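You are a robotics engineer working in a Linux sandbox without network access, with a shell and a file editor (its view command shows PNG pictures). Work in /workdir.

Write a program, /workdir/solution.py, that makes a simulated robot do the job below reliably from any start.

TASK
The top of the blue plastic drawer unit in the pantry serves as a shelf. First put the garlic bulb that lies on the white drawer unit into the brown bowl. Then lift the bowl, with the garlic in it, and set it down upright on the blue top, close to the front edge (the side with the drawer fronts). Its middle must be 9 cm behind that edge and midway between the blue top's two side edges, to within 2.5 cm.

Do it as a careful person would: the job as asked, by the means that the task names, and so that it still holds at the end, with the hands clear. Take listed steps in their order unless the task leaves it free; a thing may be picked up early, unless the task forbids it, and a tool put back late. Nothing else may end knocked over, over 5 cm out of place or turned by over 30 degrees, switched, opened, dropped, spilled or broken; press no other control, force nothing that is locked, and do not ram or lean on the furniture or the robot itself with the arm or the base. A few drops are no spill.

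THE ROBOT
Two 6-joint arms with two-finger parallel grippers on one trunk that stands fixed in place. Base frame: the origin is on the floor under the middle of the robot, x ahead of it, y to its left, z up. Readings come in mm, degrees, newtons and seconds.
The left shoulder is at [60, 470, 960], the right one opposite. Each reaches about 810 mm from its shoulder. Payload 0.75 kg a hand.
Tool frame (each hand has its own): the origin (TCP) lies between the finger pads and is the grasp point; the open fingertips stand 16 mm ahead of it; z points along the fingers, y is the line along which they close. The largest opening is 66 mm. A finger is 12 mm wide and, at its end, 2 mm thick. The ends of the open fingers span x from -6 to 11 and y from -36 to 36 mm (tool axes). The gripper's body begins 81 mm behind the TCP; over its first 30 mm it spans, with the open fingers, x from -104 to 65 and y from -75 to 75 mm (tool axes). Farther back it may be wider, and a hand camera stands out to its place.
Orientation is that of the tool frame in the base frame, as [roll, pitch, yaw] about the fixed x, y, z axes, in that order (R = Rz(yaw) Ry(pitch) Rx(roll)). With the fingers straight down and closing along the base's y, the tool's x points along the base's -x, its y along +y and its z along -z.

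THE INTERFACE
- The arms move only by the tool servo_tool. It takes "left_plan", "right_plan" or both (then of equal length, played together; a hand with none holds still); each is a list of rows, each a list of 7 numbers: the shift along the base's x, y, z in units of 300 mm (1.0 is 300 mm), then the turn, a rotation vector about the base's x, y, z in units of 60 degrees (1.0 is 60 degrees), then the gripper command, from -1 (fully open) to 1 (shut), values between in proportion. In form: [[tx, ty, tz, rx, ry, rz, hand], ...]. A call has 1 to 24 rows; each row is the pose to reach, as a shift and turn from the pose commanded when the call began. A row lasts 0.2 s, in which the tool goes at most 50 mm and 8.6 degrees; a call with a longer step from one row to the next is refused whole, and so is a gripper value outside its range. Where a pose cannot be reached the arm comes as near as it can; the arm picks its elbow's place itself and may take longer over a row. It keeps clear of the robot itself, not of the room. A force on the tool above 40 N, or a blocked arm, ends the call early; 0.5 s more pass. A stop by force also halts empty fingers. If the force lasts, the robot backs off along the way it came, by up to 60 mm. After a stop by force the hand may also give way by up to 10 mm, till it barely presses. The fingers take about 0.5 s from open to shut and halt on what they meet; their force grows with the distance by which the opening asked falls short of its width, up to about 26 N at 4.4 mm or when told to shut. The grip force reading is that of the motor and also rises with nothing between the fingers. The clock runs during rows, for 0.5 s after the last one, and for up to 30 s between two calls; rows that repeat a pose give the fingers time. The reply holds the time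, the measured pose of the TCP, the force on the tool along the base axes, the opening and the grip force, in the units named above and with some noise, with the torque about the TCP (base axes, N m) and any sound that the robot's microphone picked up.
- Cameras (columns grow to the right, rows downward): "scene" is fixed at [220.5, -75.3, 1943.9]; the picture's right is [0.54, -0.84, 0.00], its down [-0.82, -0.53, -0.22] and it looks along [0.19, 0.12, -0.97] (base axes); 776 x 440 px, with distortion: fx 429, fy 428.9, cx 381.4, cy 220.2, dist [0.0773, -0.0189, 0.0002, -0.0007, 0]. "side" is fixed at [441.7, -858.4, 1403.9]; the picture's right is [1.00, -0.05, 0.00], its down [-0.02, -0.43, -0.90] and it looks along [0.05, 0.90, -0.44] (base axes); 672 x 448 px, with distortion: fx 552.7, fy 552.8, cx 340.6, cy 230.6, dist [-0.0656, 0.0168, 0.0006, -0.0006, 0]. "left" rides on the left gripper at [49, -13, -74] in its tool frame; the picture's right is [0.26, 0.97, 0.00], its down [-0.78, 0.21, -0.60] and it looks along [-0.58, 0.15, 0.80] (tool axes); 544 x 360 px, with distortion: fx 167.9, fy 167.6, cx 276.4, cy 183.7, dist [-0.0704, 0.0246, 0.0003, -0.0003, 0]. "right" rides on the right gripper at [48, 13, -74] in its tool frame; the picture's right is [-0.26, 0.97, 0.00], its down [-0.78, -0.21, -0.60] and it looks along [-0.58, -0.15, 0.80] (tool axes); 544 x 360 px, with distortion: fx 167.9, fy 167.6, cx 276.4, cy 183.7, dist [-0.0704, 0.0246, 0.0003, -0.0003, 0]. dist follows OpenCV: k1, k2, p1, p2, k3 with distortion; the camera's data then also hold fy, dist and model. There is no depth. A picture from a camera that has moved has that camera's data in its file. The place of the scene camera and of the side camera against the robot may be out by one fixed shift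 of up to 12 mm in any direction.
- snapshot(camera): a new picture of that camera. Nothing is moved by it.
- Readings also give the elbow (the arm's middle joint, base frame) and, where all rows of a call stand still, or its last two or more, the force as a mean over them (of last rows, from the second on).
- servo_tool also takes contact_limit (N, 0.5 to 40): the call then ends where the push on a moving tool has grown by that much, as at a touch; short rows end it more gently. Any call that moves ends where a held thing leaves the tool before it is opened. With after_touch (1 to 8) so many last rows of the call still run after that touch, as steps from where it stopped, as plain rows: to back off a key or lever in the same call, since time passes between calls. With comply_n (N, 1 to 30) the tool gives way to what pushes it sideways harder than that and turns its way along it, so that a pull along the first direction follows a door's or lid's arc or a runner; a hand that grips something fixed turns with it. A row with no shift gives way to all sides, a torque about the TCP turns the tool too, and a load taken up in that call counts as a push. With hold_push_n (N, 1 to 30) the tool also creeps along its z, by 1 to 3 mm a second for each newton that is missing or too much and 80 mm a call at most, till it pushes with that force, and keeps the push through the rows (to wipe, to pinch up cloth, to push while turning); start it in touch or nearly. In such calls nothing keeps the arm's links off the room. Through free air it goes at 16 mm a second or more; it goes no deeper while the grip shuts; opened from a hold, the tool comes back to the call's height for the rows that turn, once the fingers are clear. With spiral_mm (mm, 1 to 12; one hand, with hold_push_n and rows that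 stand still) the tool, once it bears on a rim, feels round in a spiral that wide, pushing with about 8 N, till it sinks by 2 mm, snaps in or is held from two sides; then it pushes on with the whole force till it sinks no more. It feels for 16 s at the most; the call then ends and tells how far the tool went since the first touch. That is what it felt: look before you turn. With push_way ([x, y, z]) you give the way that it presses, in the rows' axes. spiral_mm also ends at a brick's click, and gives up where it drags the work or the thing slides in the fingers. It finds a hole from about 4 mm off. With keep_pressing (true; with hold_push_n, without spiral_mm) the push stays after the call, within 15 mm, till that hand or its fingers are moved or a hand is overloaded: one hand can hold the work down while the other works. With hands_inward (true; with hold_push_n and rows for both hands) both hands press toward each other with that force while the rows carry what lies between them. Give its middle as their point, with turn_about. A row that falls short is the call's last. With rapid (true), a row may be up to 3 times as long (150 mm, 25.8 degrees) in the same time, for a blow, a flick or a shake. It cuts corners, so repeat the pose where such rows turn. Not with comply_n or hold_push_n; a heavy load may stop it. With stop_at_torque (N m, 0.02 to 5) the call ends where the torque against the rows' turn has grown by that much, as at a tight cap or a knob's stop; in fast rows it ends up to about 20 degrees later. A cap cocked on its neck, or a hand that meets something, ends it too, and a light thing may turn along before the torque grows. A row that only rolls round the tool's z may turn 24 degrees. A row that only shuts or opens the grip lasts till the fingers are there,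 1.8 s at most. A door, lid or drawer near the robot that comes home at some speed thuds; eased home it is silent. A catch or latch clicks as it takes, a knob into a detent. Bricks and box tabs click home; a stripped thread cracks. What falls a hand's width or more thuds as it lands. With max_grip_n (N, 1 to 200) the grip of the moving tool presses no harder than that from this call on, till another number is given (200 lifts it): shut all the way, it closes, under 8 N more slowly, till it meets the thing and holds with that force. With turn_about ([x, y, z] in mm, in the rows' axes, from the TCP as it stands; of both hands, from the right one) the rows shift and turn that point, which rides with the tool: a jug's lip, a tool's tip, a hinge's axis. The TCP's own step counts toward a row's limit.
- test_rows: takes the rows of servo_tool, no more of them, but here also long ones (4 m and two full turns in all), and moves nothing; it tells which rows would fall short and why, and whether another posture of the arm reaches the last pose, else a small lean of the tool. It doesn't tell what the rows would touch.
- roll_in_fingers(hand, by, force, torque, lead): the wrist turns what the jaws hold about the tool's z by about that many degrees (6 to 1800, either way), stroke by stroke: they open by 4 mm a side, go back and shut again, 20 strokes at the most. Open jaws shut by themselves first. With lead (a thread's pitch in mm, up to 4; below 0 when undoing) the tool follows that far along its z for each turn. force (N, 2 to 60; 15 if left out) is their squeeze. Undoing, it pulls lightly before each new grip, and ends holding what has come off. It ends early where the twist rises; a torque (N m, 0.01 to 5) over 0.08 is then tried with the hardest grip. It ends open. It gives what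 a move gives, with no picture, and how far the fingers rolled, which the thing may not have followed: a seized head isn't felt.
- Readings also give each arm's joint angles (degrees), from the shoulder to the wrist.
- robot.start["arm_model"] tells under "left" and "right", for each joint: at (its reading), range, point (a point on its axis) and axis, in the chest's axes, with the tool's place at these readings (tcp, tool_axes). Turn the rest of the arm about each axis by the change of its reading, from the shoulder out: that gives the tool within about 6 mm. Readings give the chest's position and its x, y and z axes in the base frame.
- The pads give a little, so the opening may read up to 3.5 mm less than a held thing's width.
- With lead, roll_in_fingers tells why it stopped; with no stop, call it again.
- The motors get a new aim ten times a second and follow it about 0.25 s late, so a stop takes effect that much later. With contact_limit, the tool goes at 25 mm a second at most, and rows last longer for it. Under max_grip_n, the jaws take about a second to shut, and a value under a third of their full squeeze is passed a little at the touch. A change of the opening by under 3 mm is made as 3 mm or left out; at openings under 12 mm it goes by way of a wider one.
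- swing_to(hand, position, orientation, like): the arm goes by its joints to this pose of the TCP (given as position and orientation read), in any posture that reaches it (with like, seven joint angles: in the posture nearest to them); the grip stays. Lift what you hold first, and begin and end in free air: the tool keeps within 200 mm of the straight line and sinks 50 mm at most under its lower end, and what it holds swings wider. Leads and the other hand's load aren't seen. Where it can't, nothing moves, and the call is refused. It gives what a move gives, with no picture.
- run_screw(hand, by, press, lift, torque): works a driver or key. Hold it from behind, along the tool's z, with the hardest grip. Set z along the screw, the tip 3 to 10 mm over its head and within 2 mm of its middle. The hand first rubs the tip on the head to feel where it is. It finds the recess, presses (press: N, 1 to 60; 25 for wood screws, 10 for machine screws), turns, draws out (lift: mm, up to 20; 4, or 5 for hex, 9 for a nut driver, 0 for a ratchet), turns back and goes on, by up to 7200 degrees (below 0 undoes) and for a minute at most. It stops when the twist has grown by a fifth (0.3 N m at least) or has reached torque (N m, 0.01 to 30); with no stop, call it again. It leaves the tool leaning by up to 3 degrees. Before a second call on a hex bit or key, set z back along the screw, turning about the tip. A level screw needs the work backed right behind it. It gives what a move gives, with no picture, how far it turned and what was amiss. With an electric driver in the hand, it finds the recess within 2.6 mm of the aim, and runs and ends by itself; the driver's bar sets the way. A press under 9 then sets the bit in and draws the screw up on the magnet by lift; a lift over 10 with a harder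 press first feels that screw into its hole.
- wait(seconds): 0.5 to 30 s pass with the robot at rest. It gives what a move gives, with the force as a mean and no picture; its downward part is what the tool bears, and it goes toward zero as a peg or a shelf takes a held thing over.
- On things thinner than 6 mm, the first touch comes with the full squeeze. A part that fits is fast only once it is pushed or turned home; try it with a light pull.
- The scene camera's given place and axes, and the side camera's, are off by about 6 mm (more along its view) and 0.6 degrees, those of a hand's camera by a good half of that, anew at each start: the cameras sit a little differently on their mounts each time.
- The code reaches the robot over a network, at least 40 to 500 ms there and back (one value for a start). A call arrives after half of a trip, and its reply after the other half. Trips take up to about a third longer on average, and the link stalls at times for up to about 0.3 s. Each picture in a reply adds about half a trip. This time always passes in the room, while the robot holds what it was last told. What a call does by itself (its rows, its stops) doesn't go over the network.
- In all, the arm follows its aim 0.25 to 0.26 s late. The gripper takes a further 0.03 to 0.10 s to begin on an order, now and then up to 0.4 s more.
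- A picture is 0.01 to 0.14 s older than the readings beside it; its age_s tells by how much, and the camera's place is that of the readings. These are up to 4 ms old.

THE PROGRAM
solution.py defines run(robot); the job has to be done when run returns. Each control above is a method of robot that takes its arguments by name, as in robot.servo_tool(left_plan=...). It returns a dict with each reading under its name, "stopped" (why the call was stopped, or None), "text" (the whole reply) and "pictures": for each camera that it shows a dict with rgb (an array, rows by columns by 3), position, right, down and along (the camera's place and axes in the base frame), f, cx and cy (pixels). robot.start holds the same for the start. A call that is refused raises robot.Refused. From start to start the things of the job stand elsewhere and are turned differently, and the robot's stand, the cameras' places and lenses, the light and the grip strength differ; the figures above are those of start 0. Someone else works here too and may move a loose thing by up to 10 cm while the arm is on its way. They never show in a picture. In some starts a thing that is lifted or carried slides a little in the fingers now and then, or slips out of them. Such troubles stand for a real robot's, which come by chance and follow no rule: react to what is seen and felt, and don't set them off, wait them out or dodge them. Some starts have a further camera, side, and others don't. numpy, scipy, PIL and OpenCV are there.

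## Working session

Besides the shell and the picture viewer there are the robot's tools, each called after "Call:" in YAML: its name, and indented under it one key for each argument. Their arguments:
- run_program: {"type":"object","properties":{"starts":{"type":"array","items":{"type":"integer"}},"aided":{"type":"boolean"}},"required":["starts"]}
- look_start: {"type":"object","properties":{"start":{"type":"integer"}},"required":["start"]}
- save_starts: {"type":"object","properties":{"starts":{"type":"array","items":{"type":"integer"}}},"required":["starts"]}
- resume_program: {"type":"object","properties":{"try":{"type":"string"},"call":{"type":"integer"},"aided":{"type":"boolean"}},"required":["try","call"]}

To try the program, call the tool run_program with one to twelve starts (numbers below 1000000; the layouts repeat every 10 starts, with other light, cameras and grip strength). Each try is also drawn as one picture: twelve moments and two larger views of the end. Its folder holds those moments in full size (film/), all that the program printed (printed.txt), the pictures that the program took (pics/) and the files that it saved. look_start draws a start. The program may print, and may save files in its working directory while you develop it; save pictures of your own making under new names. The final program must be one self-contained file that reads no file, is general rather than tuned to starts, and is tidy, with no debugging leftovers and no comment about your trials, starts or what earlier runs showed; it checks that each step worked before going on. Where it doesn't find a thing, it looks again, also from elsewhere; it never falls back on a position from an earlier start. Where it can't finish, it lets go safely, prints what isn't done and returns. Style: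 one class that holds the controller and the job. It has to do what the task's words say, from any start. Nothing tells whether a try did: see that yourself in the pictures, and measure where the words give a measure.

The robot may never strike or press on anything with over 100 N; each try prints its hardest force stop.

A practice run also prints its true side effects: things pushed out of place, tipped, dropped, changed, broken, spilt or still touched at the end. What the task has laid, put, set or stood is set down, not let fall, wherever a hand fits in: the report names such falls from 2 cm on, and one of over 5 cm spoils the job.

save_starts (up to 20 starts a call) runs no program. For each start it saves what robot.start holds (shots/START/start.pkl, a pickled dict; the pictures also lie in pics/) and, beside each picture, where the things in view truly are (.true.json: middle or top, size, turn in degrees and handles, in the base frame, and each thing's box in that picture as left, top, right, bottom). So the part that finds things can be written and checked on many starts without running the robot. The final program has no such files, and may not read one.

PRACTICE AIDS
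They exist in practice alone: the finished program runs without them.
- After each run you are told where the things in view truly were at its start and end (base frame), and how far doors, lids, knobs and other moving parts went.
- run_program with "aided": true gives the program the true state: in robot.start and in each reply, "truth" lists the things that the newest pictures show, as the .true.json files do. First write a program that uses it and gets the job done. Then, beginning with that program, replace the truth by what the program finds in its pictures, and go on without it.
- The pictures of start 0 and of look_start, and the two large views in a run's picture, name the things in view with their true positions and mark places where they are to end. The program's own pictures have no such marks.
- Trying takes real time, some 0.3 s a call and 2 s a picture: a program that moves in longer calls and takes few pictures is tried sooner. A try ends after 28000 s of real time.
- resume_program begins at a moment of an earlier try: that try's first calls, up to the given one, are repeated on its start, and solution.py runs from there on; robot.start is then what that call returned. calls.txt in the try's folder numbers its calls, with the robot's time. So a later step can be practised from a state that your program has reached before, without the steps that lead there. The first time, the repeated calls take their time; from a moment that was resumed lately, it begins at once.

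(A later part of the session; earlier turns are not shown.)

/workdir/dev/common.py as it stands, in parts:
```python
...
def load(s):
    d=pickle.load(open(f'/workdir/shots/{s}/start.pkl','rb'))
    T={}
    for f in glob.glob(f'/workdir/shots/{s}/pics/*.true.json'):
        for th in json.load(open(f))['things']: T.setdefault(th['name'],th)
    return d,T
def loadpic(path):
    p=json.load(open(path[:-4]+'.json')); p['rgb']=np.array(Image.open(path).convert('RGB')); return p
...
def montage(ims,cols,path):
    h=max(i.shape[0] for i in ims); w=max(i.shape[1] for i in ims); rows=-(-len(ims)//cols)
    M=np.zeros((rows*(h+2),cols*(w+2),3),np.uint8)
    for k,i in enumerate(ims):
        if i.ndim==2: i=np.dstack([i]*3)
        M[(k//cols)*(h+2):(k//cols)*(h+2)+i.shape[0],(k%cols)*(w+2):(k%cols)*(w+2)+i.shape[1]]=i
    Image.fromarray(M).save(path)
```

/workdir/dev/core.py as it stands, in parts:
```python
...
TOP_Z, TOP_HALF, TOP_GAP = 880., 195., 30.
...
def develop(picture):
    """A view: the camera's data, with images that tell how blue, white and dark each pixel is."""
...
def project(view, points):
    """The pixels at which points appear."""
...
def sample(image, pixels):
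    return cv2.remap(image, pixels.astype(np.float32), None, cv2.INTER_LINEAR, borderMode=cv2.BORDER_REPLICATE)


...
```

```bash
cd /workdir; sed -n 1,380p dev/core.py
```

```text
"""Put the garlic into the brown bowl, then stand the bowl near the front edge of the blue top.

Lengths are in mm and angles in degrees. Places are kept in the room as the scene camera shows it.
The left hand does the work. Its readings are tied to the room, again at every look, by matching
the outlines of the two tops and of its own fingers in the pictures of its camera.
"""
from contextlib import suppress
from itertools import product

import cv2
import numpy as np
from numpy.linalg import norm
from scipy.spatial.transform import Rotation

# The things.
TOP_Z, TOP_HALF, TOP_GAP = 880., 195., 30.
BOWL_RIM, BOWL_FOOT, BOWL_HEIGHT, BOWL_FLOOR, BOWL_FLARE = 66., 40., 53., 4., 25.
GARLIC_RADIUS, GARLIC_MIDDLE = 24., 19.

# The job.
SETBACK = 90.                               # of the bowl's middle behind the front edge
GOOD, ALLOWED = 10., 22.                    # miss that needs no second go; miss that still counts
ROUNDS = 14                                 # of looking and acting, at the most
GARLIC_GRIP, GARLIC_FORCE = 21., 15.        # height of the grip over the top; squeeze in N
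RIM_GRIP, RIM_OPENING = 41., 34.            # height of the grip over the top; opening of the jaws
GARLIC_CARRY, BOWL_CARRY = 28., 22.         # room when carried: over the bowl's rim; over the tops
LEAST_GAP = 10.                             # round the hand that takes the garlic
LEAST_WIDTH = dict(garlic=28., bowl=.6)     # of the jaws when they hold it

# The robot.
OPEN = 66.
REACH = 590.                        # from shoulder to wrist
PLAY = np.array([.15, 1., .45])     # half the friction's dead band at base, shoulder and elbow
LEFT_REST, RIGHT_REST = (260., 400., 1130.), (280., -470., 1160.)
FINGER_EDGES = (((14., 14.2, -12.), (8., 3., 16.), 12),     # from, to, number of points;
                ((8., 0., 16.), (-1.5, 0., 16.), 4),        # y counts from the finger's pad
                ((-1.5, 0., 16.), (-19.2, 4.8, -35.), 16))

AHEAD, LEFT, UP = np.eye(3)
FINGERS_DOWN = np.diag([-1., 1., -1.])


def require(condition, trouble):
    if not condition:
        raise RuntimeError(trouble)


def turn(vector):
    """The matrix of a rotation vector."""
    return Rotation.from_rotvec(vector, degrees=True).as_matrix()


def turn_vector(matrix):
    return Rotation.from_matrix(matrix).as_rotvec(degrees=True)


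def attitude(heading, lean, spin=0.):
    """Tool axes with the fingers down, leaning toward the heading and spun about themselves."""
    return turn(heading * UP) @ turn(-lean * LEFT) @ turn(spin * UP) @ FINGERS_DOWN


def at_height(place, height):
    """The point over a place at this height above the tops."""
    return np.array([place[0], place[1], TOP_Z + height])


def apart(a, b):
    """The level distance between two places."""
    return float(norm(a[:2] - b[:2]))


def ring(radius, count):
    angles = np.arange(count) * 2 * np.pi / count
    return radius * np.stack([np.cos(angles), np.sin(angles), 0 * angles], 1)


def grid(centre, half, step):
    offsets = np.arange(-half, half + step / 2, step)
    return centre + np.array([(x, y, 0.) for x in offsets for y in offsets])


def hand_hull():
    """Points on the outside of the open fingers, the gripper's body and its cameras, in tool axes."""
    points = []
    for z, side, face in product(range(16, -71, -7), (-1, 1), (-1, 0, 1)):
        back = min(16 - z, 66) / 66
        points += [(face * (5 + 25 * back), side * (OPEN / 2 + depth), z) for depth in (0, 2 + 23 * back)]
    points += product((-32, 0, 32), (-78, -39, 0, 39, 78), (-72, -100))
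    points += product((45, 66), (-28, -13, 2), (-68, -95))
    points += [(x, y, z) for x, z in ((-104, -93), (-114, -120), (-65, -110)) for y in (-22, 0, 22)]
    points += product((-35, 35), (-35, 35), (-140, -180, -225))
    return np.array(points, float)


def develop(picture):
    """A view: the camera's data, with images that tell how blue, white and dark each pixel is."""
    colour = cv2.GaussianBlur(picture['rgb'].astype(np.float32), (0, 0), .8)
    free = np.zeros(colour.shape[:2], np.float32)
    free[2:-2, 2:-2] = 1
    return dict(position=np.array(picture['position'], float),
                axes=np.array([picture[name] for name in ('right', 'down', 'along')], float),
                focal=np.array([picture['f'], picture.get('fy', picture['f'])]),
                middle=np.array([picture['cx'], picture['cy']]),
                dist=picture.get('dist', np.zeros(5)), colour=colour, free=free,
                blue=np.clip(np.log((colour[..., 2] + 15) / (colour[..., 0] + 15)) - .1, 0, .6) / .6,
                white=np.log(colour.min(2) + 20) / .7,
                dark=-np.log(colour.max(2) + 10) / .7)


def moved(view, shift, rotation=np.eye(3), about=np.zeros(3)):
    """The view with its camera turned about a point and shifted."""
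    return dict(view, position=about + shift + rotation @ (view['position'] - about),
                axes=view['axes'] @ rotation.T)


def project(view, points):
    """The pixels at which points appear."""
    local = (points - view['position']) @ view['axes'].T
    x, y = np.moveaxis(np.clip(local[..., :2] / np.maximum(local[..., 2:], 1e-3), -3, 3), -1, 0)
    k1, k2, p1, p2, k3 = view['dist']
    r2 = x * x + y * y
    gain = 1 + r2 * (k1 + r2 * (k2 + r2 * k3))
    return view['middle'] + view['focal'] * np.stack([x * gain + 2 * p1 * x * y + p2 * (r2 + 2 * x * x),
                                                      y * gain + 2 * p2 * x * y + p1 * (r2 + 2 * y * y)], -1)


def sample(image, pixels):
    return cv2.remap(image, pixels.astype(np.float32), None, cv2.INTER_LINEAR, borderMode=cv2.BORDER_REPLICATE)


def hide(view, points):
    """Mark the pixels that a body with these corners covers as not to be looked at."""
    cv2.fillConvexPoly(view['free'], cv2.convexHull(project(view, points).astype(np.int32)), 0)


def outline(view, kind, points, tangents):
    """An outline as the view should show it: its kind, its pixels and their outward normals."""
    pixels = project(view, points)
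    along = project(view, points + tangents) - pixels
    along /= norm(along, axis=1, keepdims=True) + 1e-9
    return kind, pixels, along[:, ::-1] * (-1, 1)


def seek_edges(view, kind, pixels, normals, reach):
    """For each pixel: how far out along its normal the kind ends, if it does, and if that's in sight."""
    steps = np.arange(-reach - 3, reach + 3.01, .5)
    lines = pixels[:, None] + steps[:, None] * normals[:, None]
    level, colour, free = (sample(view[name], lines) for name in (kind, 'colour', 'free'))
    drop = level[:, :-12] - level[:, 12:]
    sharpness = norm(colour[:, 4:-8] - colour[:, 8:-4], axis=2)
    free = np.minimum(free[:, :-12], free[:, 12:]) > .99
    steps = steps[6:-6]
    score = np.clip(drop, 0, .8) * np.sqrt(sharpness) * free * (1 - .3 * (steps / reach) ** 2)
    rows, best = np.arange(len(pixels)), score.argmax(1)
    around = np.clip(best[:, None] + np.arange(-3, 4), 0, len(steps) - 1)
    weights = sharpness[rows[:, None], around] ** 4 + 1e-9
    found = (drop[rows, best] > .3) & free[rows, best]
    return (steps[around] * weights).sum(1) / weights.sum(1), found, free[:, len(steps) // 2]


def fit_outlines(view, model, spread, reaches, start=None):
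    """The unknowns, of about this spread, that lay the outlines model(unknowns) on the view's edges.

    Also gives how many points of the outlines then lie on an edge, and how many are in sight.
    """
    spread = np.array(spread, float)
    unknowns = np.zeros(len(spread)) if start is None else np.array(start, float)
    for reach in reaches:
        parts = model(unknowns)
        pixels, normals = (np.vstack([part[i] for part in parts]) for i in (1, 2))
        offset, found, in_sight = map(np.concatenate, zip(*(seek_edges(view, *part, reach) for part in parts)))
        slopes = np.stack([((np.vstack([part[1] for part in model(unknowns + nudge)]) - pixels) * normals).sum(1)
                           for nudge in np.diag(spread / 20)], 1) * 20 * found[:, None]
        step = np.zeros(len(spread))
        for scale in np.maximum(reach / np.array([2, 3, 5, 5]), .7):
            weights = found / (2 * scale * (1 + ((offset - slopes @ step) / scale) ** 2)) ** 2
            step = np.linalg.solve(slopes.T @ (slopes * weights[:, None]) + np.eye(len(spread)),
                                   slopes.T @ (weights * offset) - unknowns / spread)
        unknowns = unknowns + step * spread
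    return unknowns, int((found & (abs(offset - slopes @ step) < 1.5)).sum()), int(in_sight.sum())


def contrast(image, usable, inside, outside, least):
    """For each row of pixels, by how much the image is higher inside than outside; 0 where hidden."""
    means, enough = [], True
    for pixels, share in zip((inside, outside), least):
        weights = sample(usable, pixels)
        means.append((sample(image, pixels) * weights).sum(1) / (weights.sum(1) + 1e-6))
        enough = enough & (weights.mean(1) > share)
    return (means[0] - means[1]) * enough


class GarlicBowlJob:
    """The arm's controller, the seeing, and the steps of the job. A step that fails raises RuntimeError."""

    def __init__(self, robot):
        self.robot = robot
        self.state = robot.start
        arm = robot.start['arm_model']['left']
        joints = np.array(arm['point'], float)
        self.shoulder = joints[1] + robot.start['chest position']
        self.upper_arm, self.forearm = norm(joints[3] - joints[1]), norm(joints[5] - joints[3])
        self.hand_length = norm(arm['tcp'] - joints[5])
        self.hull = hand_hull()
        self.opening = OPEN                                 # as last asked for
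        self.slack = np.zeros(3)                            # where each big joint stands in its play
        self.shift, self.tilt = np.zeros(3), np.eye(3)      # from the hand's readings to the room
        self.hand_known = False                             # whether these have been measured
        self.mount, self.mount_support = np.zeros(3), 0     # error of the hand camera's place
        self.scene_error = np.zeros(6)                      # shift and turn that true the scene camera
        self.whites = {}                                    # the white top's colour in each camera
        self.tops, self.top_axes = {}, np.eye(3)            # their middles, and their back, left and up
        self.bowl = self.garlic = None                      # their places on the tops
        self.carried = False                                # the bowl, since the garlic went into it
        self.load = None                                    # the name of the thing in the hand
        self.rest_height = 0.                               # of the hand when the held thing stands
        self.not_done = 'the garlic is not in the bowl, and the bowl is not on the blue top'

    # ------------------------------------------------------------------ moving

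    def reading(self, hand='left'):
        angles = self.state[hand + '_orientation']
        return np.array(self.state[hand + '_position']), Rotation.from_euler('xyz', angles, degrees=True).as_matrix()

    def pose(self):
        """Where the left hand is in the room."""
        position, axes = self.reading()
        return position + self.shift, self.tilt @ axes

    def wrist(self, position, axes):
        """The wrist as seen from the shoulder, for a pose in the terms of the readings."""
        return position - self.hand_length * axes[:, 2] - self.shoulder

    def posture(self, position, axes):
        """For such a pose: the three big joints' angles, their axes, and the elbow's place."""
        wrist = self.wrist(position, axes)
        upper, fore = self.upper_arm, self.forearm
        span = min(norm(wrist), upper + fore - 1)
        azimuth = np.arctan2(wrist[1], wrist[0])
        rise = np.arcsin(wrist[2] / norm(wrist)) + np.arccos((span ** 2 + upper ** 2 - fore ** 2) / (2 * span * upper))
        bend = np.arccos((span ** 2 - upper ** 2 - fore ** 2) / (2 * upper * fore))
        outward = np.array([np.cos(azimuth), np.sin(azimuth), 0])
        hinge = np.cross(outward, UP)
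        elbow = self.shoulder + upper * (np.cos(rise) * outward + np.sin(rise) * UP)
        return np.degrees([azimuth, rise, -bend]), np.array([UP, hinge, hinge]), elbow

    def aim_for(self, position, axes):
        """The pose to command so that the joints, each trailing by its slack, bring the hand to this one."""
        _, hinges, elbow = self.posture(position, axes)
        turns = self.slack[:, None] * hinges
        levers = position - np.array([self.shoulder, self.shoulder, elbow])
        return position + np.cross(np.radians(turns), levers).sum(0), turn(turns.sum(0)) @ axes

    def play_rows(self, rows, **options):
        """Run (shift, turn) rows on the left hand."""
        grip = 1 - 2 * self.opening / OPEN
        plan = [[*(shift / 300), *(spin / 60), grip] for shift, spin in rows]
        self.state = self.robot.servo_tool(left_plan=plan, **options)
        if self.load and self.state['left_width'] < LEAST_WIDTH[self.load]:
            lost, self.load = self.load, None
            raise RuntimeError(f'the {lost} is not between the fingers')
        require(not self.state['stopped'], f"the hand was stopped ({self.state['stopped']})")

    def glide(self, position, axes, pace):
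        """Go straight to a pose in the terms of the readings, taking up the play where a joint turns back."""
        here, held = self.reading()
        shift, spin = position - here, turn_vector(axes @ held.T)
        count = int(max(norm(shift) / pace, norm(spin) / 5)) + 1
        if count > (7 if self.load else 22):    # in legs, as the arm sags differently from place to place
            self.glide(here + shift / 2, turn(spin / 2) @ held, pace)
            self.glide(position, axes, pace)
            return
        path = [(here + part * shift, turn(part * spin) @ held) for part in np.linspace(0, 1, count + 1)]
        changes = np.diff([self.posture(*pose)[0] for pose in path], axis=0)
        first_position, first_axes = self.aim_for(here, held)
        rows = []
        for pose, change in zip([path[0], *path], [changes[0], changes[0], *changes]):
            self.slack = np.clip(self.slack + PLAY * np.sign(change) * (abs(change) > .03), -PLAY, PLAY)
            aim, aim_axes = self.aim_for(*pose)
            rows.append((aim - first_position, turn_vector(aim_axes @ first_axes.T)))
        self.play_rows(rows)

    def move(self, position, axes, pace=30., within=np.inf):
        """Bring the left hand to a pose in the room, going on till it is within so many mm of it.

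        At the end of its reach the hand leans out a little more than asked.
        """
        position, axes = position - self.shift, self.tilt.T @ axes
        hinge = self.posture(position, axes)[1][1]
        leaning = (turn(extra * hinge) @ axes for extra in range(16))
        axes = next((each for each in leaning if norm(self.wrist(position, each)) <= REACH), None)
        require(axes is not None, 'the place is out of reach')
        for _ in range(3):
            self.glide(position, axes, pace)
            miss = norm(self.reading()[0] - position)
            if miss <= within:
                break
            require(miss < 18, 'something is in the way of the hand')

    def set_jaws(self, opening, force=200.):
        self.opening = opening
        self.play_rows([(np.zeros(3), np.zeros(3))] * 3, max_grip_n=force)

    def lower(self):
        """Lower the held thing in short steps till it stands, which shows as the hand no longer following.

        Friction alone can hold the hand up for a step or two, so a halt that comes early has to last longer.
        """
        position, axes = self.pose()
        lag, above = 0., 9.
        self.move(at_height(position, self.rest_height + above), axes, pace=8.)
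        while lag < (5 if above < 3 else 9) and above > -6:
            position, axes = self.reading()
            self.glide(position - 4 * UP, axes, 4.)
            lag = max(0., lag + 4 - position[2] + self.reading()[0][2])
            above = self.pose()[0][2] - TOP_Z - self.rest_height
        self.play_rows([(lag * UP, np.zeros(3))])

    def park_right(self, place):
        """Take the right hand to a place beside the furniture."""
        way = (place - self.reading('right')[0]) / 300
        count = min(int(norm(way) * 300 / 40) + 1, 24)
        self.state = self.robot.servo_tool(right_plan=[[*(way * (k + 1) / count), 0, 0, 0, -1] for k in range(count)])

    def grip(self, name, force=200.):
        """Shut the jaws on a thing that stands on a top. From now on every move checks that it is still held."""
        self.load, self.rest_height = name, self.pose()[0][2] - TOP_Z
        self.set_jaws(0., force)

    def let_go(self):
        """Set down what the hand holds, if anything, and back away along the fingers."""
        if self.load:
            with suppress(RuntimeError):
                self.lower()
        self.load = None
        if self.opening == 0:
            self.set_jaws(np.clip(self.state['left_width'] + 12, RIM_OPENING, OPEN))
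        position, axes = self.pose()
        if position[2] < TOP_Z + 100:
            self.move(position - 45 * axes[:, 2], axes, pace=9.)
            self.move(at_height(position - 60 * axes[:, 2], max(115., position[2] - TOP_Z + 60)), axes)
        if self.opening != OPEN:
            self.set_jaws(OPEN)

    # ------------------------------------------------------------------ seeing

    def picture(self, camera):
        return develop(self.robot.snapshot(camera=camera)['pictures'][camera])

    def top_outlines(self, view, tops):
        """The edges of the tops, given as colour: middle."""
        outward = np.repeat(ring(1., 4), 40, 0) @ self.top_axes.T
        along = np.cross(UP, outward)
        points = TOP_HALF * (outward + np.tile(np.linspace(-.95, .95, 40), 4)[:, None] * along)
        return [outline(view, kind, middle + points, along) for kind, middle in tops.items()]

    def on_tops(self, height, margin, step):
        """Places all over the two tops and the gap between them, at this height and this far from the edges."""
        blue, white = self.tops['blue'], self.tops['white']
        depth, width = TOP_HALF - margin, TOP_HALF - margin + norm(white - blue) / 2
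        x, y = np.mgrid[-depth:depth:step, -width:width:step].reshape(2, -1)
        return (blue + white) / 2 + np.stack([x, y, np.full_like(x, height)], 1) @ self.top_axes.T

    def find_tops(self):
        """Find the blue top and the white one beside it in a scene picture, and true that camera on them."""
        view = self.picture('scene')
        origin, step = np.array([0., -800., TOP_Z]), 3.
        plane = origin + step * np.stack([*np.mgrid[:350, :533], np.zeros((350, 533))], -1)
        pixels = project(view, plane)
        mask = (sample(view['blue'], pixels) * sample(view['free'], pixels) > .5).astype(np.uint8)
        contours = cv2.findContours(cv2.morphologyEx(mask, cv2.MORPH_OPEN, np.ones((5, 5))),
                                    cv2.RETR_EXTERNAL, cv2.CHAIN_APPROX_SIMPLE)[0]
        if not contours:
            return False
        (column, row), sides, angle = cv2.minAreaRect(max(contours, key=cv2.contourArea))
        if max(abs(step * np.array(sides) - 2 * TOP_HALF)) > 40:
            return False
        blue = origin + step * np.array([row, column, 0])
        self.top_axes = turn(-((angle + 45) % 90 - 45) * UP)
        beside = [blue + side * (2 * TOP_HALF + TOP_GAP) * self.top_axes[:, 1] for side in (-1, 1)]
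```

```bash
cd /workdir; sed -n 380,740p dev/core.py
```

```text
        beside = [blue + side * (2 * TOP_HALF + TOP_GAP) * self.top_axes[:, 1] for side in (-1, 1)]
        white = max(beside, key=lambda spot: sample(view['white'], project(view, grid(spot, 150, 30)[None])).mean())

        def tops(unknowns):
            return dict(blue=blue, white=white + (*unknowns[6:], 0))

        def model(unknowns):
            return self.top_outlines(moved(view, unknowns[:3], turn(unknowns[3:6]), view['position']), tops(unknowns))

        unknowns, hits, in_sight = fit_outlines(view, model, (10, 10, 10, .6, .6, .6, 8, 8), (4, 3, 2, 2))
        if hits < .5 * in_sight:
            return False
        self.scene_error, self.tops = unknowns[:6], tops(unknowns)
        return True

    def tinted(self, view, camera):
        """The view with images of how brown and how pink each pixel is, judged against the lit white top."""
        pixels = project(view, grid(self.tops['white'], TOP_HALF - 15, 10.)[None])
        colours = sample(view['colour'], pixels)[sample(view['free'], pixels) > .99]
        if len(colours) > 150:
            self.whites[camera] = np.median(colours[colours[:, 1] >= np.percentile(colours[:, 1], 70)], axis=0)
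        white = self.whites.get(camera, np.full(3, 180, np.float32))
        red, green, blue = np.log((view['colour'] + 6) / (white + 6)).transpose(2, 0, 1)
        redness, warmth, light = (cv2.GaussianBlur(each, (0, 0), 1.2) for each in (red - green, red - blue, green))
        pale = (redness < .2) & (warmth > -.1) & (light > (-1.7 if camera == 'left' else -1.1))
        pinkness = redness - warmth / 3
        bare = (pale & (light > -.5) & (warmth < .25) & (abs(pinkness) < .03)).astype(np.float32)
        pinkness -= cv2.blur(pinkness * bare, (71, 71)) / (cv2.blur(bare, (71, 71)) + .05)
        return dict(view, brown=np.clip(red - green - .12, 0, .25) / .25,
                    pink=np.clip(pinkness / np.clip(.024 - .04 * light, .02, .045), 0, 1) * pale)

    def scene_view(self):
        view = self.picture('scene')
        return self.tinted(moved(view, self.scene_error[:3], turn(self.scene_error[3:]), view['position']), 'scene')

    def true_mount(self, view):
        """Measure how the hand camera sits on the hand, from the edges of the open fingers."""
        position, axes = self.reading()
        points, tangents = [], []
        for side, (start, end, count) in product((-1, 1), FINGER_EDGES):
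            start, end = (np.array([start, end]) + self.state['left_width'] / 2 * LEFT) * (1, side, 1)
            points += list(np.linspace(start, end, count + 2)[1:-1])
            tangents += [side * (end - start) / norm(end - start)] * count
        points, tangents = position + np.array(points) @ axes.T, np.array(tangents) @ axes.T

        def model(mount):
            return [outline(moved(view, axes @ mount), 'dark', points, tangents)]

        fits = [fit_outlines(view, model, (4, 4, 4), (14, 9, 5, 3, 3), (x, y, 0))
                for x, y in product((-4, 4), repeat=2)]
        mount, hits, _ = max(fits, key=lambda fit: fit[1])
        if hits > max(self.mount_support, 40):
            self.mount, self.mount_support = mount, hits

    def hide_fingers(self, view):
        """Mark the pixels that the fingers, and a garlic between them, cover in a view of the hand camera."""
        position, axes = self.reading()
        half = self.state['left_width'] / 2
        blocks = [[(x * (5 + .41 * (16 - z)), side * (half - 1 + y * (5 + .4 * (16 - z))), z)
                   for x, y, z in product((-1, 1), (0, 1), ends)]
                  for side, ends in product((-1, 1), ((18, -15), (-15, -40), (-40, -62)))]
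        if self.load == 'garlic':
            blocks.append(GARLIC_RADIUS * np.vstack([ring(1.1, 12), ring(1.1, 12)[:, ::-1]]))
        for block in blocks:
            hide(view, position + np.array(block) @ axes.T)
        view['free'] = cv2.erode(view['free'], np.ones((7, 7)))

    def hand_view(self):
        """A view of the hand camera, placed in the room. It also corrects where the hand is taken to be."""
        view = self.picture('left')
        if self.opening == OPEN and self.mount_support < 60:
            self.true_mount(view)
        position, axes = self.reading()
        view = moved(view, axes @ self.mount)
        self.hide_fingers(view)

        def placed(error):
            return moved(view, self.shift + error[:3], turn(error[3:]) @ self.tilt, position)

        def model(error):
            return self.top_outlines(placed(error), self.tops)

        if self.hand_known:
            spread, reaches, least = (6, 6, 3, 1.2, 1.2, 1.2), (12, 8, 5, 3, 3), 15
            starts = [(x, y, 0, 0, 0, 0) for x, y in product((0, -8, 8), repeat=2)]
        else:
            spread, reaches, least = (20, 20, 8, 4, 4, 4), (26, 18, 12, 8, 5, 3, 3), 75
            starts = [(0, 0, 0, x, y, 0) for x, y in product((0, -4, 4), repeat=2)]
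        fits = [fit_outlines(view, model, spread, reaches, start) for start in starts]
        error, hits, in_sight = max(fits, key=lambda fit: fit[1] - np.sum((fit[0] / spread) ** 2))
        if hits >= max(least, .55 * in_sight):
            self.shift, self.tilt, self.hand_known = self.shift + error[:3], turn(error[3:]) @ self.tilt, True
        return self.tinted(placed(np.zeros(6)), 'left')

    def find_bowl(self, view, raised=0.):
        """The place on the tops under the bowl's middle, or None. The bowl may be held this far over them."""
        spots = self.on_tops(BOWL_HEIGHT + raised, 25., 7.)
        inside, outside = (project(view, spots[:, None] + ring(BOWL_RIM + off, 24)) for off in (-9, 9))
        score = contrast(view['brown'], view['free'], inside, outside, (.35, .35))
        if score.max() < .3:
            return None
        middle, outward = spots[score.argmax()], ring(1., 64)
        wall = outward - np.tan(np.radians(BOWL_FLARE)) * UP
        outward = outward[(wall * (view['position'] - middle - BOWL_RIM * outward)).sum(1) < 10]

        def model(offset):
            return [outline(view, 'brown', middle + (*offset, 0) + BOWL_RIM * outward, np.cross(UP, outward))]

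        offset, hits, _ = fit_outlines(view, model, (8, 8), (10, 6, 4, 4))
        return at_height(middle[:2] + offset, 0) if hits >= 16 else None

    def find_garlic(self, view, near=None):
        """The place on the tops under the garlic, or None. It shows as a disc pinker than what is round it."""
        spots = self.on_tops(GARLIC_MIDDLE, 15., 5.) if near is None else grid(near + GARLIC_MIDDLE * UP, 25., 5.)
        disc = np.vstack([ring(GARLIC_RADIUS * part, count) for part, count in ((.3, 6), (.6, 12), (.85, 18))])
        around = np.vstack([ring(GARLIC_RADIUS * part, 18) for part in (1.15, 1.4)])
        for step in (2., .7, None):
            sight = spots - view['position']
            sight /= norm(sight, axis=1, keepdims=True)
            across = np.cross(sight, view['axes'][1])
            across /= norm(across, axis=1, keepdims=True) + 1e-9
            facing = np.stack([across, np.cross(sight, across), sight], 1)
            inside, outside = (project(view, spots[:, None] + shape @ facing) for shape in (disc, around))
            score = contrast(view['pink'], view['free'], inside, outside, (.8, .4))
            best = spots[score.argmax()]
            spots = grid(best, 4 * step, step) if step else None
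        return at_height(best, 0) if score.max() > .42 else None

    def lookouts(self):
        """Bring the left hand to one pose after another, from which it sees the tops and hides little of them."""
        yield self.move(np.array(LEFT_REST), FINGERS_DOWN)
        for aside, heading in ((40., 0.), (-110., -10.), (-210., -40.)):
            place = self.tops['white'] + self.top_axes @ (-TOP_HALF, aside, 200.)
            yield self.move(place, attitude(heading, 10.))

    def survey(self):
        """Take both hands out of the scene camera's way, find the tops, and find where the left hand is."""
        for aside in (0., 40., 80.):
            self.park_right(np.array(RIGHT_REST) - aside * AHEAD)
            self.move(np.array(LEFT_REST) - aside * AHEAD / 2, FINGERS_DOWN)
            if self.find_tops():
                break
        else:
            raise LookupError('the blue top was not found')
        for _ in self.lookouts():
            self.hand_view()
            if self.hand_known:
                return
        raise LookupError("the hand's camera did not make out the tops")

    def locate(self):
        """Find the bowl and the garlic afresh, if need be with the hand's camera and from several sides."""
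        self.bowl = self.garlic = None
        for _ in self.lookouts():
            for look in (self.scene_view, self.hand_view):
                view = look()
                self.bowl = self.find_bowl(view) if self.bowl is None else self.bowl
                if self.bowl is None:
                    continue
                if look == self.hand_view:      # from close by, a gleam on the bowl looks like the garlic
                    hide(view, self.bowl + np.vstack([ring(BOWL_FOOT, 24), ring(BOWL_RIM, 24) + BOWL_HEIGHT * UP]))
                self.garlic = self.find_garlic(view)
                if self.garlic is not None:
                    return
        raise LookupError(f"the {'bowl' if self.bowl is None else 'garlic'} was not found")

    def see_bowl(self, view):
        """Update the bowl's place from a view of the hand's camera, else the scene's. Tells if it was seen."""
        place = self.find_bowl(view)
        place = self.find_bowl(self.scene_view()) if place is None else place
        self.bowl = self.bowl if place is None else place
        return place is not None

    def see_garlic(self, view):
        """Update the garlic's place likewise."""
        place = self.find_garlic(view, near=self.garlic)
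        place = self.find_garlic(self.scene_view()) if place is None else place
        self.garlic = self.garlic if place is None else place
        return place is not None

    # ------------------------------------------------------------------ planning

    def heading_to(self, place):
        return np.degrees(np.arctan2(*(place - self.shoulder)[1::-1]))

    def strain(self, position, axes):
        """How awkward a pose in the room is for the arm; infinite where it can't take it."""
        position, axes = position - self.shift, self.tilt.T @ axes
        wrist, fingers = self.wrist(position, axes), axes[:, 2]
        _, hinges, elbow = self.posture(position, axes)
        forearm = (self.shoulder + wrist - elbow) / self.forearm
        bend = np.degrees(np.arccos(np.clip(fingers @ forearm, -1, 1)))
        twist = abs(np.degrees(np.arctan2(fingers @ hinges[2], fingers @ np.cross(forearm, hinges[2]))))
        if norm(wrist) > REACH or not 15 < bend < 118 or twist > 60:
            return np.inf
        return .05 * twist + .2 * max(0., norm(wrist) - REACH + 30)

    def gap_to_bowl(self, position, axes):
        """How near the open hand comes to the bowl on its way in to a pose."""
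        points = np.vstack([position + (self.hull - back * UP) @ axes.T for back in (0, 15, 30, 45)])
        radius, height = norm(points[:, :2] - self.bowl[:2], axis=1), points[:, 2] - TOP_Z
        beside = .9 * (radius - BOWL_FOOT - height * np.tan(np.radians(BOWL_FLARE)))
        above = np.hypot(np.maximum(radius - BOWL_RIM, 0), height - BOWL_HEIGHT)
        return np.where(height > BOWL_HEIGHT, above, beside).min()

    def gap_to_room(self, position, axes):
        """How near the open hand is to the tops, the wall behind them and the shelves on their left.

        The fingertips may come nearer, as the hand's camera guides them.
        """
        back, left, height = ((position + self.hull @ axes.T - self.tops['white']) @ self.top_axes).T
        tips = self.hull[:, 2] > -20
        around = np.minimum(TOP_HALF - back, TOP_HALF + TOP_GAP - left) + 10 * tips
        return min(around.min() - 5, height[~tips].min() + 3)

    def best_attitude(self, position, leans, past_bowl=False):
        """The tool axes with which the hand comes to a point with the most room and the least strain."""
        def merit(lean, heading):
            axes = attitude(heading, lean)
            strain = max(self.strain(position, axes), self.strain(position + 70 * UP - 15 * axes[:, 2], axes))
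            gap = min(self.gap_to_room(position, axes), self.gap_to_bowl(position, axes) if past_bowl else np.inf)
            return min(gap, 25) - strain - .15 * lean - .03 * abs(heading)

        lean, heading = max(product(leans, range(-90, 61, 10)), key=lambda choice: merit(*choice))
        require(merit(lean, heading) > -np.inf, 'the place is out of reach')
        return attitude(heading, lean)

    def garlic_grip(self):
        """The pose that grips the garlic."""
        position = at_height(self.garlic, GARLIC_GRIP)
        return position, self.best_attitude(position, range(0, 61, 5), past_bowl=True)

    def rim_grip(self, bowl, raised=0.):
        """The pose that pinches the wall of a bowl at this place, on the side that faces the shoulder."""
        heading = self.heading_to(bowl)
        radius = BOWL_FOOT - 1.5 + RIM_GRIP * np.tan(np.radians(BOWL_FLARE))
        position = at_height(bowl, RIM_GRIP + raised) - radius * turn(heading * UP) @ AHEAD
        return position, attitude(heading, BOWL_FLARE, -90.)

    def place_aside(self):
        """Where the bowl can be moved on the white top, away from the garlic. Its own place if nowhere."""
        spots = grid(self.tops['white'], TOP_HALF - BOWL_RIM - 10, 7.)
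        spots = spots[(spots - self.bowl) @ (self.bowl - self.garlic) >= 0]
        return max([self.bowl, *spots],
                   key=lambda spot: min(apart(spot, self.garlic), 240) - apart(spot, self.bowl) / 3)

    def goal(self):
        """Where the bowl is to stand. The drawer fronts face the robot."""
        return self.tops['blue'] + (SETBACK - TOP_HALF) * self.top_axes[:, 0]

    # ------------------------------------------------------------------ the job

    def pick_garlic(self):
        """Close in on the garlic, looking on the way, and grip it."""
        garlic, bowl = self.garlic, self.bowl
        _, axes = self.garlic_grip()
        for raised, back, pace in ((35., 85., 30.), (0., 50., 15.)):
            self.move(at_height(self.garlic, GARLIC_GRIP + raised) - back * axes[:, 2], axes, pace)
            view = self.hand_view()
            self.see_bowl(view)
            require(apart(bowl, self.bowl) < 20, 'the bowl has moved')
            require(self.see_garlic(view) and apart(garlic, self.garlic) < 25, 'the garlic has moved')
        self.move(at_height(self.garlic, GARLIC_GRIP), axes, pace=10., within=4.)
        self.grip('garlic', GARLIC_FORCE)

    def put_garlic_in_bowl(self):
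        """Carry the garlic over the rim, look at the bowl once more, and lay the garlic on its floor."""
        self.pick_garlic()
        self.carried = False
        position, picked = self.pose()
        over = self.rest_height + BOWL_HEIGHT + GARLIC_CARRY
        lifted = at_height(position - 15 * picked[:, 2], over)
        self.move(lifted, picked, pace=15., within=6.)
        for _ in range(4):
            bowl = self.bowl
            axes = self.best_attitude(at_height(bowl, GARLIC_GRIP), range(10, 36, 5))
            self.move(at_height(bowl, over), axes, pace=15.)
            if not self.see_bowl(self.hand_view()):
                self.move(lifted, picked, pace=15.)
                require(self.see_bowl(self.hand_view()), 'the bowl is no longer in sight')
                self.move(at_height(bowl, over), axes, pace=15.)
            if apart(bowl, self.bowl) < 12:
                break
        self.rest_height += BOWL_FLOOR
        self.move(at_height(self.bowl, self.rest_height + 30), axes, pace=12.)
        self.move(at_height(self.bowl, self.rest_height + 14), axes, pace=8.)
        self.let_go()

    def pick_bowl(self):
        """Close in on the bowl's rim, looking on the way, and pinch it."""
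        bowl = self.bowl
        self.set_jaws(RIM_OPENING)
        for back, pace in ((85., 30.), (48., 15.)):
            position, axes = self.rim_grip(self.bowl)
            self.move(position - back * axes[:, 2], axes, pace)
            require(self.see_bowl(self.hand_view()) and apart(bowl, self.bowl) < 25, 'the bowl has moved')
        self.move(*self.rim_grip(self.bowl), pace=10., within=4.)
        self.grip('bowl')

    def move_bowl(self, goal):
        """Carry the bowl low over the tops to a place, check it there with the scene camera, and set it down."""
        self.pick_bowl()
        raised = self.rest_height - RIM_GRIP + BOWL_CARRY
        self.move(*self.rim_grip(self.bowl, raised), pace=6., within=5.)
        self.carried = True
        self.move(*self.rim_grip(goal, raised), pace=15.)
        for _ in range(2):
            position, axes = self.pose()
            seen = self.find_bowl(self.scene_view(), raised=position[2] - TOP_Z - self.rest_height)
            if seen is None or not 4 < apart(seen, goal) < 50:
                break
            self.move(at_height(position + goal - seen, RIM_GRIP + raised), axes, pace=6.)
        self.let_go()

    def next_step(self, tolerance):
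        """See what is still to do, and do the first of it. Tells whether the job was done already."""
        self.let_go()
        self.locate()
        miss = apart(self.bowl, self.goal())
        if apart(self.garlic, self.bowl) > BOWL_FOOT + GARLIC_RADIUS / 2:
            self.not_done = 'the garlic is not in the bowl, so the bowl has not been set in its place with it'
            grip, aside = self.garlic_grip(), self.place_aside()
            if min(self.gap_to_bowl(*grip), self.gap_to_room(*grip)) < LEAST_GAP and apart(aside, self.bowl) > 25:
                print('The bowl leaves no room to grip the garlic: moving it aside.')
                self.move_bowl(aside)
            else:
                self.put_garlic_in_bowl()
        elif miss > tolerance or not self.carried:
            self.not_done = f'the garlic is in the bowl, but the bowl was last seen {miss:.0f} mm from its place'
            self.move_bowl(self.goal())
        else:
            print(f'Done: the bowl stands {miss:.0f} mm from its place, with the garlic in it.')
            return True
        return False

    def run(self):
        """Look and act until the job is seen to be done. After any trouble, let go and look again."""
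        troubles = (RuntimeError, self.robot.Refused)
        try:
            self.survey()
            for left in reversed(range(ROUNDS)):
                try:
                    if self.next_step(GOOD if left > ROUNDS / 2 else ALLOWED):
                        return
                except troubles as trouble:
                    print(f'Trying again: {trouble}.')
        except (LookupError, *troubles) as trouble:
            print(f'Giving up: {trouble}.')
        with suppress(*troubles):
            self.let_go()
            self.move(np.array(LEFT_REST), FINGERS_DOWN)
        print(f'Not done: {self.not_done}.')


def run(robot):
    GarlicBowlJob(robot).run()
```

```bash
cd /workdir; cat dev/t1.py; echo ------; cat dev/t1b.py; echo ------; cat dev/common.py; echo -----; cat dev/build.sh; ls runs | tail -30; ls runs/019_start27181 runs/019_start27181/pics; cat runs/019_start27181/printed.txt
```

```text
from common import load, montage, pickle
from core import *
import sys,time
np.set_printoptions(precision=1,suppress=True,linewidth=200)
class Mock:
    def __init__(s,d): s.start=d; s.pics=dict(d['pictures'])
    def snapshot(s,camera): return dict(pictures=s.pics)
def totrue(j,T,p):
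    return np.array(T['party drawers top']['top'])+j.top_axes.T@(p-j.tops['blue'])
if __name__=='__main__':
  E=[]
  for s in range(60):
    d,T=load(s); j=GarlicBowlJob(Mock(d)); t=time.time()
    if not j.find_tops(): print(s,'no tops'); continue
    v=j.scene_view(); b=j.find_bowl(v); g=j.find_garlic(v)
    eb=(totrue(j,T,b)-T['dessert bowl']['centre'])[:2] if b is not None else np.full(2,np.nan)
    eg=(totrue(j,T,g)-T['garlic bulb']['centre'])[:2] if g is not None else np.full(2,np.nan)
    w=j.top_axes.T@(j.tops['white']-j.tops['blue'])
    E.append(np.r_[s,eb,eg,j.garlic_score*100,w[0],w[1]-420,turn_vector(j.top_axes)[2],time.time()-t])
    if not (abs(E[-1][1:5])<4).all() or j.garlic_score<.5: print(E[-1])
  E=np.array(E); print(np.nanmean(E,0),np.nanstd(E,0),np.nanmin(E,0),np.nanmax(E,0),sep='\n')
------
from common import load, montage, pickle
import sys; sys.path.insert(0,"/workdir"); from solution import *
import sys,time
np.set_printoptions(precision=1,suppress=True,linewidth=200)
class Mock:
    def __init__(s,d): s.start=d; s.pics=dict(d['pictures'])
    def snapshot(s,camera): return dict(pictures=s.pics)
def totrue(j,T,p):
    return np.array(T['party drawers top']['top'])+j.top_axes.T@(p-j.tops['blue'])
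if __name__=='__main__':
  E=[]
  for s in range(60,100):
    d,T=load(s); j=GarlicBowlJob(Mock(d)); t=time.time()
    if not j.find_tops(): print(s,'no tops'); continue
    v=j.scene_view(); b=j.find_bowl(v); g=j.find_garlic(v)
    eb=(totrue(j,T,b)-T['dessert bowl']['centre'])[:2] if b is not None else np.full(2,np.nan)
    eg=(totrue(j,T,g)-T['garlic bulb']['centre'])[:2] if g is not None else np.full(2,np.nan)
    w=j.top_axes.T@(j.tops['white']-j.tops['blue'])
    E.append(np.r_[s,eb,eg,j.garlic_score*100,w[0],w[1]-420,turn_vector(j.top_axes)[2],time.time()-t])
    if not (abs(E[-1][1:5])<4).all() or j.garlic_score<.5: print(E[-1])
  E=np.array(E); print(np.nanmean(E,0),np.nanstd(E,0),np.nanmin(E,0),np.nanmax(E,0),sep='\n')
------
import pickle, json, numpy as np, cv2, glob, os
from PIL import Image
def load(s):
    d=pickle.load(open(f'/workdir/shots/{s}/start.pkl','rb'))
    T={}
    for f in glob.glob(f'/workdir/shots/{s}/pics/*.true.json'):
        for th in json.load(open(f))['things']: T.setdefault(th['name'],th)
    return d,T
def loadpic(path):
    p=json.load(open(path[:-4]+'.json')); p['rgb']=np.array(Image.open(path).convert('RGB')); return p
def project(p,X):
    R=np.array([p['right'],p['down'],p['along']]); c=(np.asarray(X,float)-np.array(p['position']))@R.T
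    x=c[...,0]/c[...,2]; y=c[...,1]/c[...,2]; k1,k2,p1,p2,k3=p['dist']; r2=x*x+y*y
    g=1+k1*r2+k2*r2**2+k3*r2**3
    return np.stack([p['f']*(x*g+2*p1*x*y+p2*(r2+2*x*x))+p['cx'],p['fy']*(y*g+p1*(r2+2*y*y)+2*p2*x*y)+p['cy']],-1)
def plan(p,z,x0=200,x1=850,y0=-400,y1=650,res=1.5):
    xs=np.arange(x1,x0,-res); ys=np.arange(y1,y0,-res)
    X=np.stack(list(np.meshgrid(xs,ys,indexing='ij'))+[np.full((len(xs),len(ys)),z)],-1)
    uv=project(p,X).astype(np.float32)
    return cv2.remap(p['rgb'],uv[...,0],uv[...,1],cv2.INTER_LINEAR),xs,ys
def montage(ims,cols,path):
    h=max(i.shape[0] for i in ims); w=max(i.shape[1] for i in ims); rows=-(-len(ims)//cols)
    M=np.zeros((rows*(h+2),cols*(w+2),3),np.uint8)
    for k,i in enumerate(ims):
        if i.ndim==2: i=np.dstack([i]*3)
        M[(k//cols)*(h+2):(k//cols)*(h+2)+i.shape[0],(k%cols)*(w+2):(k%cols)*(w+2)+i.shape[1]]=i
    Image.fromarray(M).save(path)
-----
cd /workdir/dev
if [ "$1" = final ]; then cp core.py ../solution.py; else
sed -E -e 's/^( +)(error, hits, in_sight = max.*)$/\1\2; self.info = (hits, in_sight)/' -e 's/^( +)(return at_height\(best, 0\) if score.*)$/\1self.garlic_score = score.max(); \2/' core.py > ../solution.py
echo "FAULTS = $1" | sed 's/= $/= {}/' >> ../solution.py; cat debug.py >> ../solution.py; fi
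python -m py_compile ../solution.py && wc -l core.py
014_start143
014_start144
014_start145
014_start146
014_start149
015_start150
018_start2000
018_start2001
018_start2002
018_start2003
018_start2004
018_start2005
018_start2006
018_start2007
018_start2008
018_start2009
018_start2011
018_start2019
019_start14144
019_start16182
019_start17325
019_start22367
019_start27181
019_start30108
019_start31410
019_start40404
019_start57723
019_start69316
019_start86029
019_start90908
runs/019_start27181:
calls.txt
film
film.png
pics
printed.txt
solution.py

runs/019_start27181/pics:
000_left.json
000_left.png
000_right.json
000_right.png
000_scene.json
000_scene.png
000_side.json
000_side.png
004_scene.json
004_scene.png
007_scene.json
007_scene.png
010_scene.json
010_scene.png
Giving up: the blue top was not found.
Not done: the garlic is not in the bowl, and the bowl is not on the blue top.
```

View /workdir/runs/019_start27181/pics/004_scene.png

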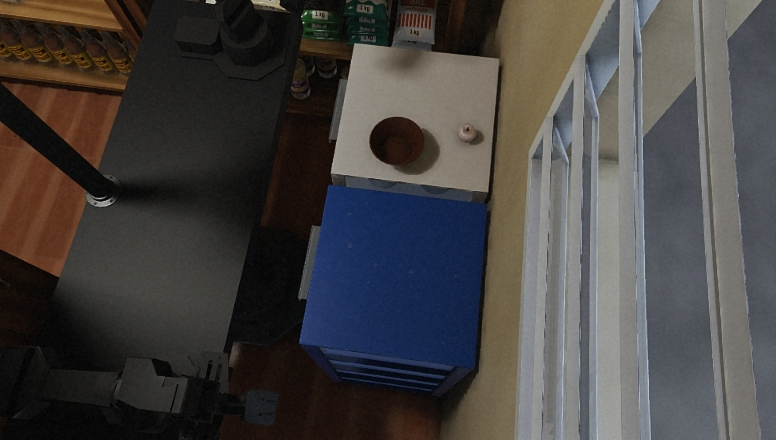

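```bash
cd /workdir/dev; cat > b1.py <<'E'
from common import loadpic, montage
from core import *
import glob,json
np.set_printoptions(precision=1,suppress=True,linewidth=200)
def rect(view):
    origin, step = np.array([0., -800., TOP_Z]), 3.
    plane = origin + step * np.stack([*np.mgrid[:350, :533], np.zeros((350, 533))], -1)
    pixels = project(view, plane)
    mask = (sample(view['blue'], pixels) * sample(view['free'], pixels) > .5).astype(np.uint8)
    m=cv2.morphologyEx(mask, cv2.MORPH_OPEN, np.ones((5, 5)))
    contours = cv2.findContours(m,cv2.RETR_EXTERNAL, cv2.CHAIN_APPROX_SIMPLE)[0]
    r=cv2.minAreaRect(max(contours, key=cv2.contourArea))
    return r,m,sample(view['colour'],pixels)
v=develop(loadpic('/workdir/runs/019_start27181/pics/004_scene.png'))
r,m,c=rect(v); print(r, np.array(r[1])*3)
montage([c.astype(np.uint8),m*255],2,'/tmp/a.png')
P=[]
seen=set()
for f in sorted(glob.glob('/workdir/runs/*/pics/000_scene.json')+glob.glob('/workdir/shots/*/pics/*scene.json')):
    s=f.split('/')[3].split('start')[-1]
    if s in seen: continue
    seen.add(s)
    j=json.load(open(f)); 
    r,_,_=rect(develop(loadpic(f[:-5]+'.png')))
    P.append([int(s),*j['position'],j['f'],*(np.array(r[1])*3)])
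P=np.array(P); print(len(P)); print(P.min(0),P.max(0))
print(P[np.argsort(P[:,2])][:15]); print(P[np.argsort(P[:,1])][:8]); print(P[np.argsort(-P[:,1])][:8]);print(P[np.argsort(-P[:,2])][:8]); print(P[np.argsort(-P[:,5:].max(1))][:15])
E
python b1.py
```

```text
((221.5601806640625, 184.4038848876953), (151.76544189453125, 130.33657836914062), 0.6160598993301392) [455.3 391. ]
171
[   0.   -74.4 -476.4 1840.8  364.3  354.   381. ] [90908.    728.1   360.9  2260.3   579.6   454.9   420. ]
[[27181.    565.2  -476.4  2178.1   579.6   454.9   391.1]
 [   97.    336.7  -397.4  1840.8   515.9   402.    384. ]
 [   70.    484.1  -396.1  1855.    408.6   387.    420. ]
 [  118.    283.1  -362.1  1860.8   575.6   384.    399. ]
 [   47.    523.6  -351.9  2227.7   579.6   390.    399. ]
 [ 2001.    492.2  -343.6  1858.3   457.4   390.    396. ]
 [  140.    213.4  -342.2  1852.4   450.7   393.    402. ]
 [   51.    576.8  -339.6  1852.5   441.9   387.6   393.7]
 [   98.    490.8  -335.   1878.7   451.5   390.    411. ]
 [   31.    579.   -322.4  1859.    419.5   387.    390. ]
 [   57.    365.6  -322.4  1871.2   493.4   390.    390. ]
 [   56.    663.2  -318.6  1888.5   421.8   409.2   388.4]
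 [  137.    418.9  -312.5  1876.5   433.9   381.    381. ]
 [57723.    365.9  -303.4  2238.9   579.6   387.    387. ]
 [   89.    539.9  -298.8  1867.2   429.7   390.    393. ]]
[[14144.    -74.4    -6.2  2199.3   579.6   354.    387. ]
 [  105.    -61.6   -59.7  2199.    579.6   399.    387. ]
 [   65.    -57.7   -90.4  2199.6   579.6   399.    384. ]
 [17325.    -54.4  -176.6  2193.8   579.6   390.8   386.6]
 [   15.    -51.6   154.4  2215.5   579.6   390.    387. ]
 [   75.     23.2   -11.5  2231.    579.6   396.    387. ]
 [  104.     30.4    30.9  2232.7   579.6   393.    390. ]
 [   25.     36.6  -145.2  2230.9   579.6   390.    393. ]]
[[ 121.   728.1 -155.  1870.8  399.7  390.   387. ]
 [  81.   718.2 -213.  1861.7  406.4  393.   393. ]
 [2019.   711.3 -137.8 1870.3  398.7  394.6  388.7]
 [  99.   688.9 -208.6 1864.1  394.5  390.   384. ]
 [  59.   680.3 -183.3 1871.6  396.8  396.   396. ]
 [ 101.   670.4 -212.2 1875.5  415.9  391.3  391.1]
 [  56.   663.2 -318.6 1888.5  421.8  409.2  388.4]
 [  49.   660.6 -111.2 1886.8  400.9  387.   390. ]]
[[   68.    511.9   360.9  1860.3   553.3   390.    393. ]
 [   36.    555.8   355.8  1879.2   549.9   391.    394.6]
 [90908.    346.6   327.7  1913.    563.1   390.    387. ]
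 [   41.    605.9   310.3  1849.6   566.    390.    387. ]
 [   54.    555.6   303.8  1883.5   525.5   391.5   392.8]
 [   37.    522.8   303.8  1875.4   541.6   390.    390. ]
 [   58.    215.6   251.2  1881.9   543.4   390.    417. ]
 [  109.    565.1   216.3  1871.8   579.6   387.8   387.8]]
[[27181.    565.2  -476.4  2178.1   579.6   454.9   391.1]
 [   70.    484.1  -396.1  1855.    408.6   387.    420. ]
 [   58.    215.6   251.2  1881.9   543.4   390.    417. ]
 [  112.    541.2   186.8  1910.6   531.4   393.    414. ]
 [   98.    490.8  -335.   1878.7   451.5   390.    411. ]
 [   56.    663.2  -318.6  1888.5   421.8   409.2   388.4]
 [   48.    195.8   209.   1879.4   542.1   405.    387. ]
 [  140.    213.4  -342.2  1852.4   450.7   393.    402. ]
 [   97.    336.7  -397.4  1840.8   515.9   402.    384. ]
 [   18.    509.3   161.9  1912.5   467.8   390.    399. ]
 [  118.    283.1  -362.1  1860.8   575.6   384.    399. ]
 [   44.    115.3   -33.7  1866.3   483.    399.    387. ]
 [   65.    -57.7   -90.4  2199.6   579.6   399.    384. ]
 [   47.    523.6  -351.9  2227.7   579.6   390.    399. ]
 [  105.    -61.6   -59.7  2199.    579.6   399.    387. ]]
```

View /tmp/a.png

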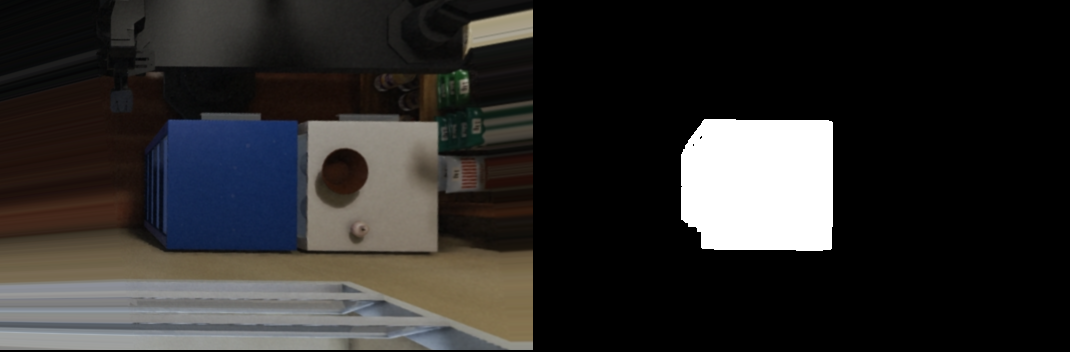

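```bash
cd /workdir/dev; cat > b2.py <<'E'
from common import loadpic, montage
import glob, numpy as np, cv2
fs=[sorted(glob.glob('/workdir/runs/019_start14144/pics/*_scene.png'))[1]]+[glob.glob(f'/workdir/shots/{s}/pics/*scene.png')[0] for s in (58,70,65)]
print(fs)
montage([loadpic(f)['rgb'] for f in fs],2,'/tmp/a.png')
E
python b2.py
```

```text
['/workdir/runs/019_start14144/pics/004_scene.png', '/workdir/shots/58/pics/000_scene.png', '/workdir/shots/70/pics/000_scene.png', '/workdir/shots/65/pics/000_scene.png']
```

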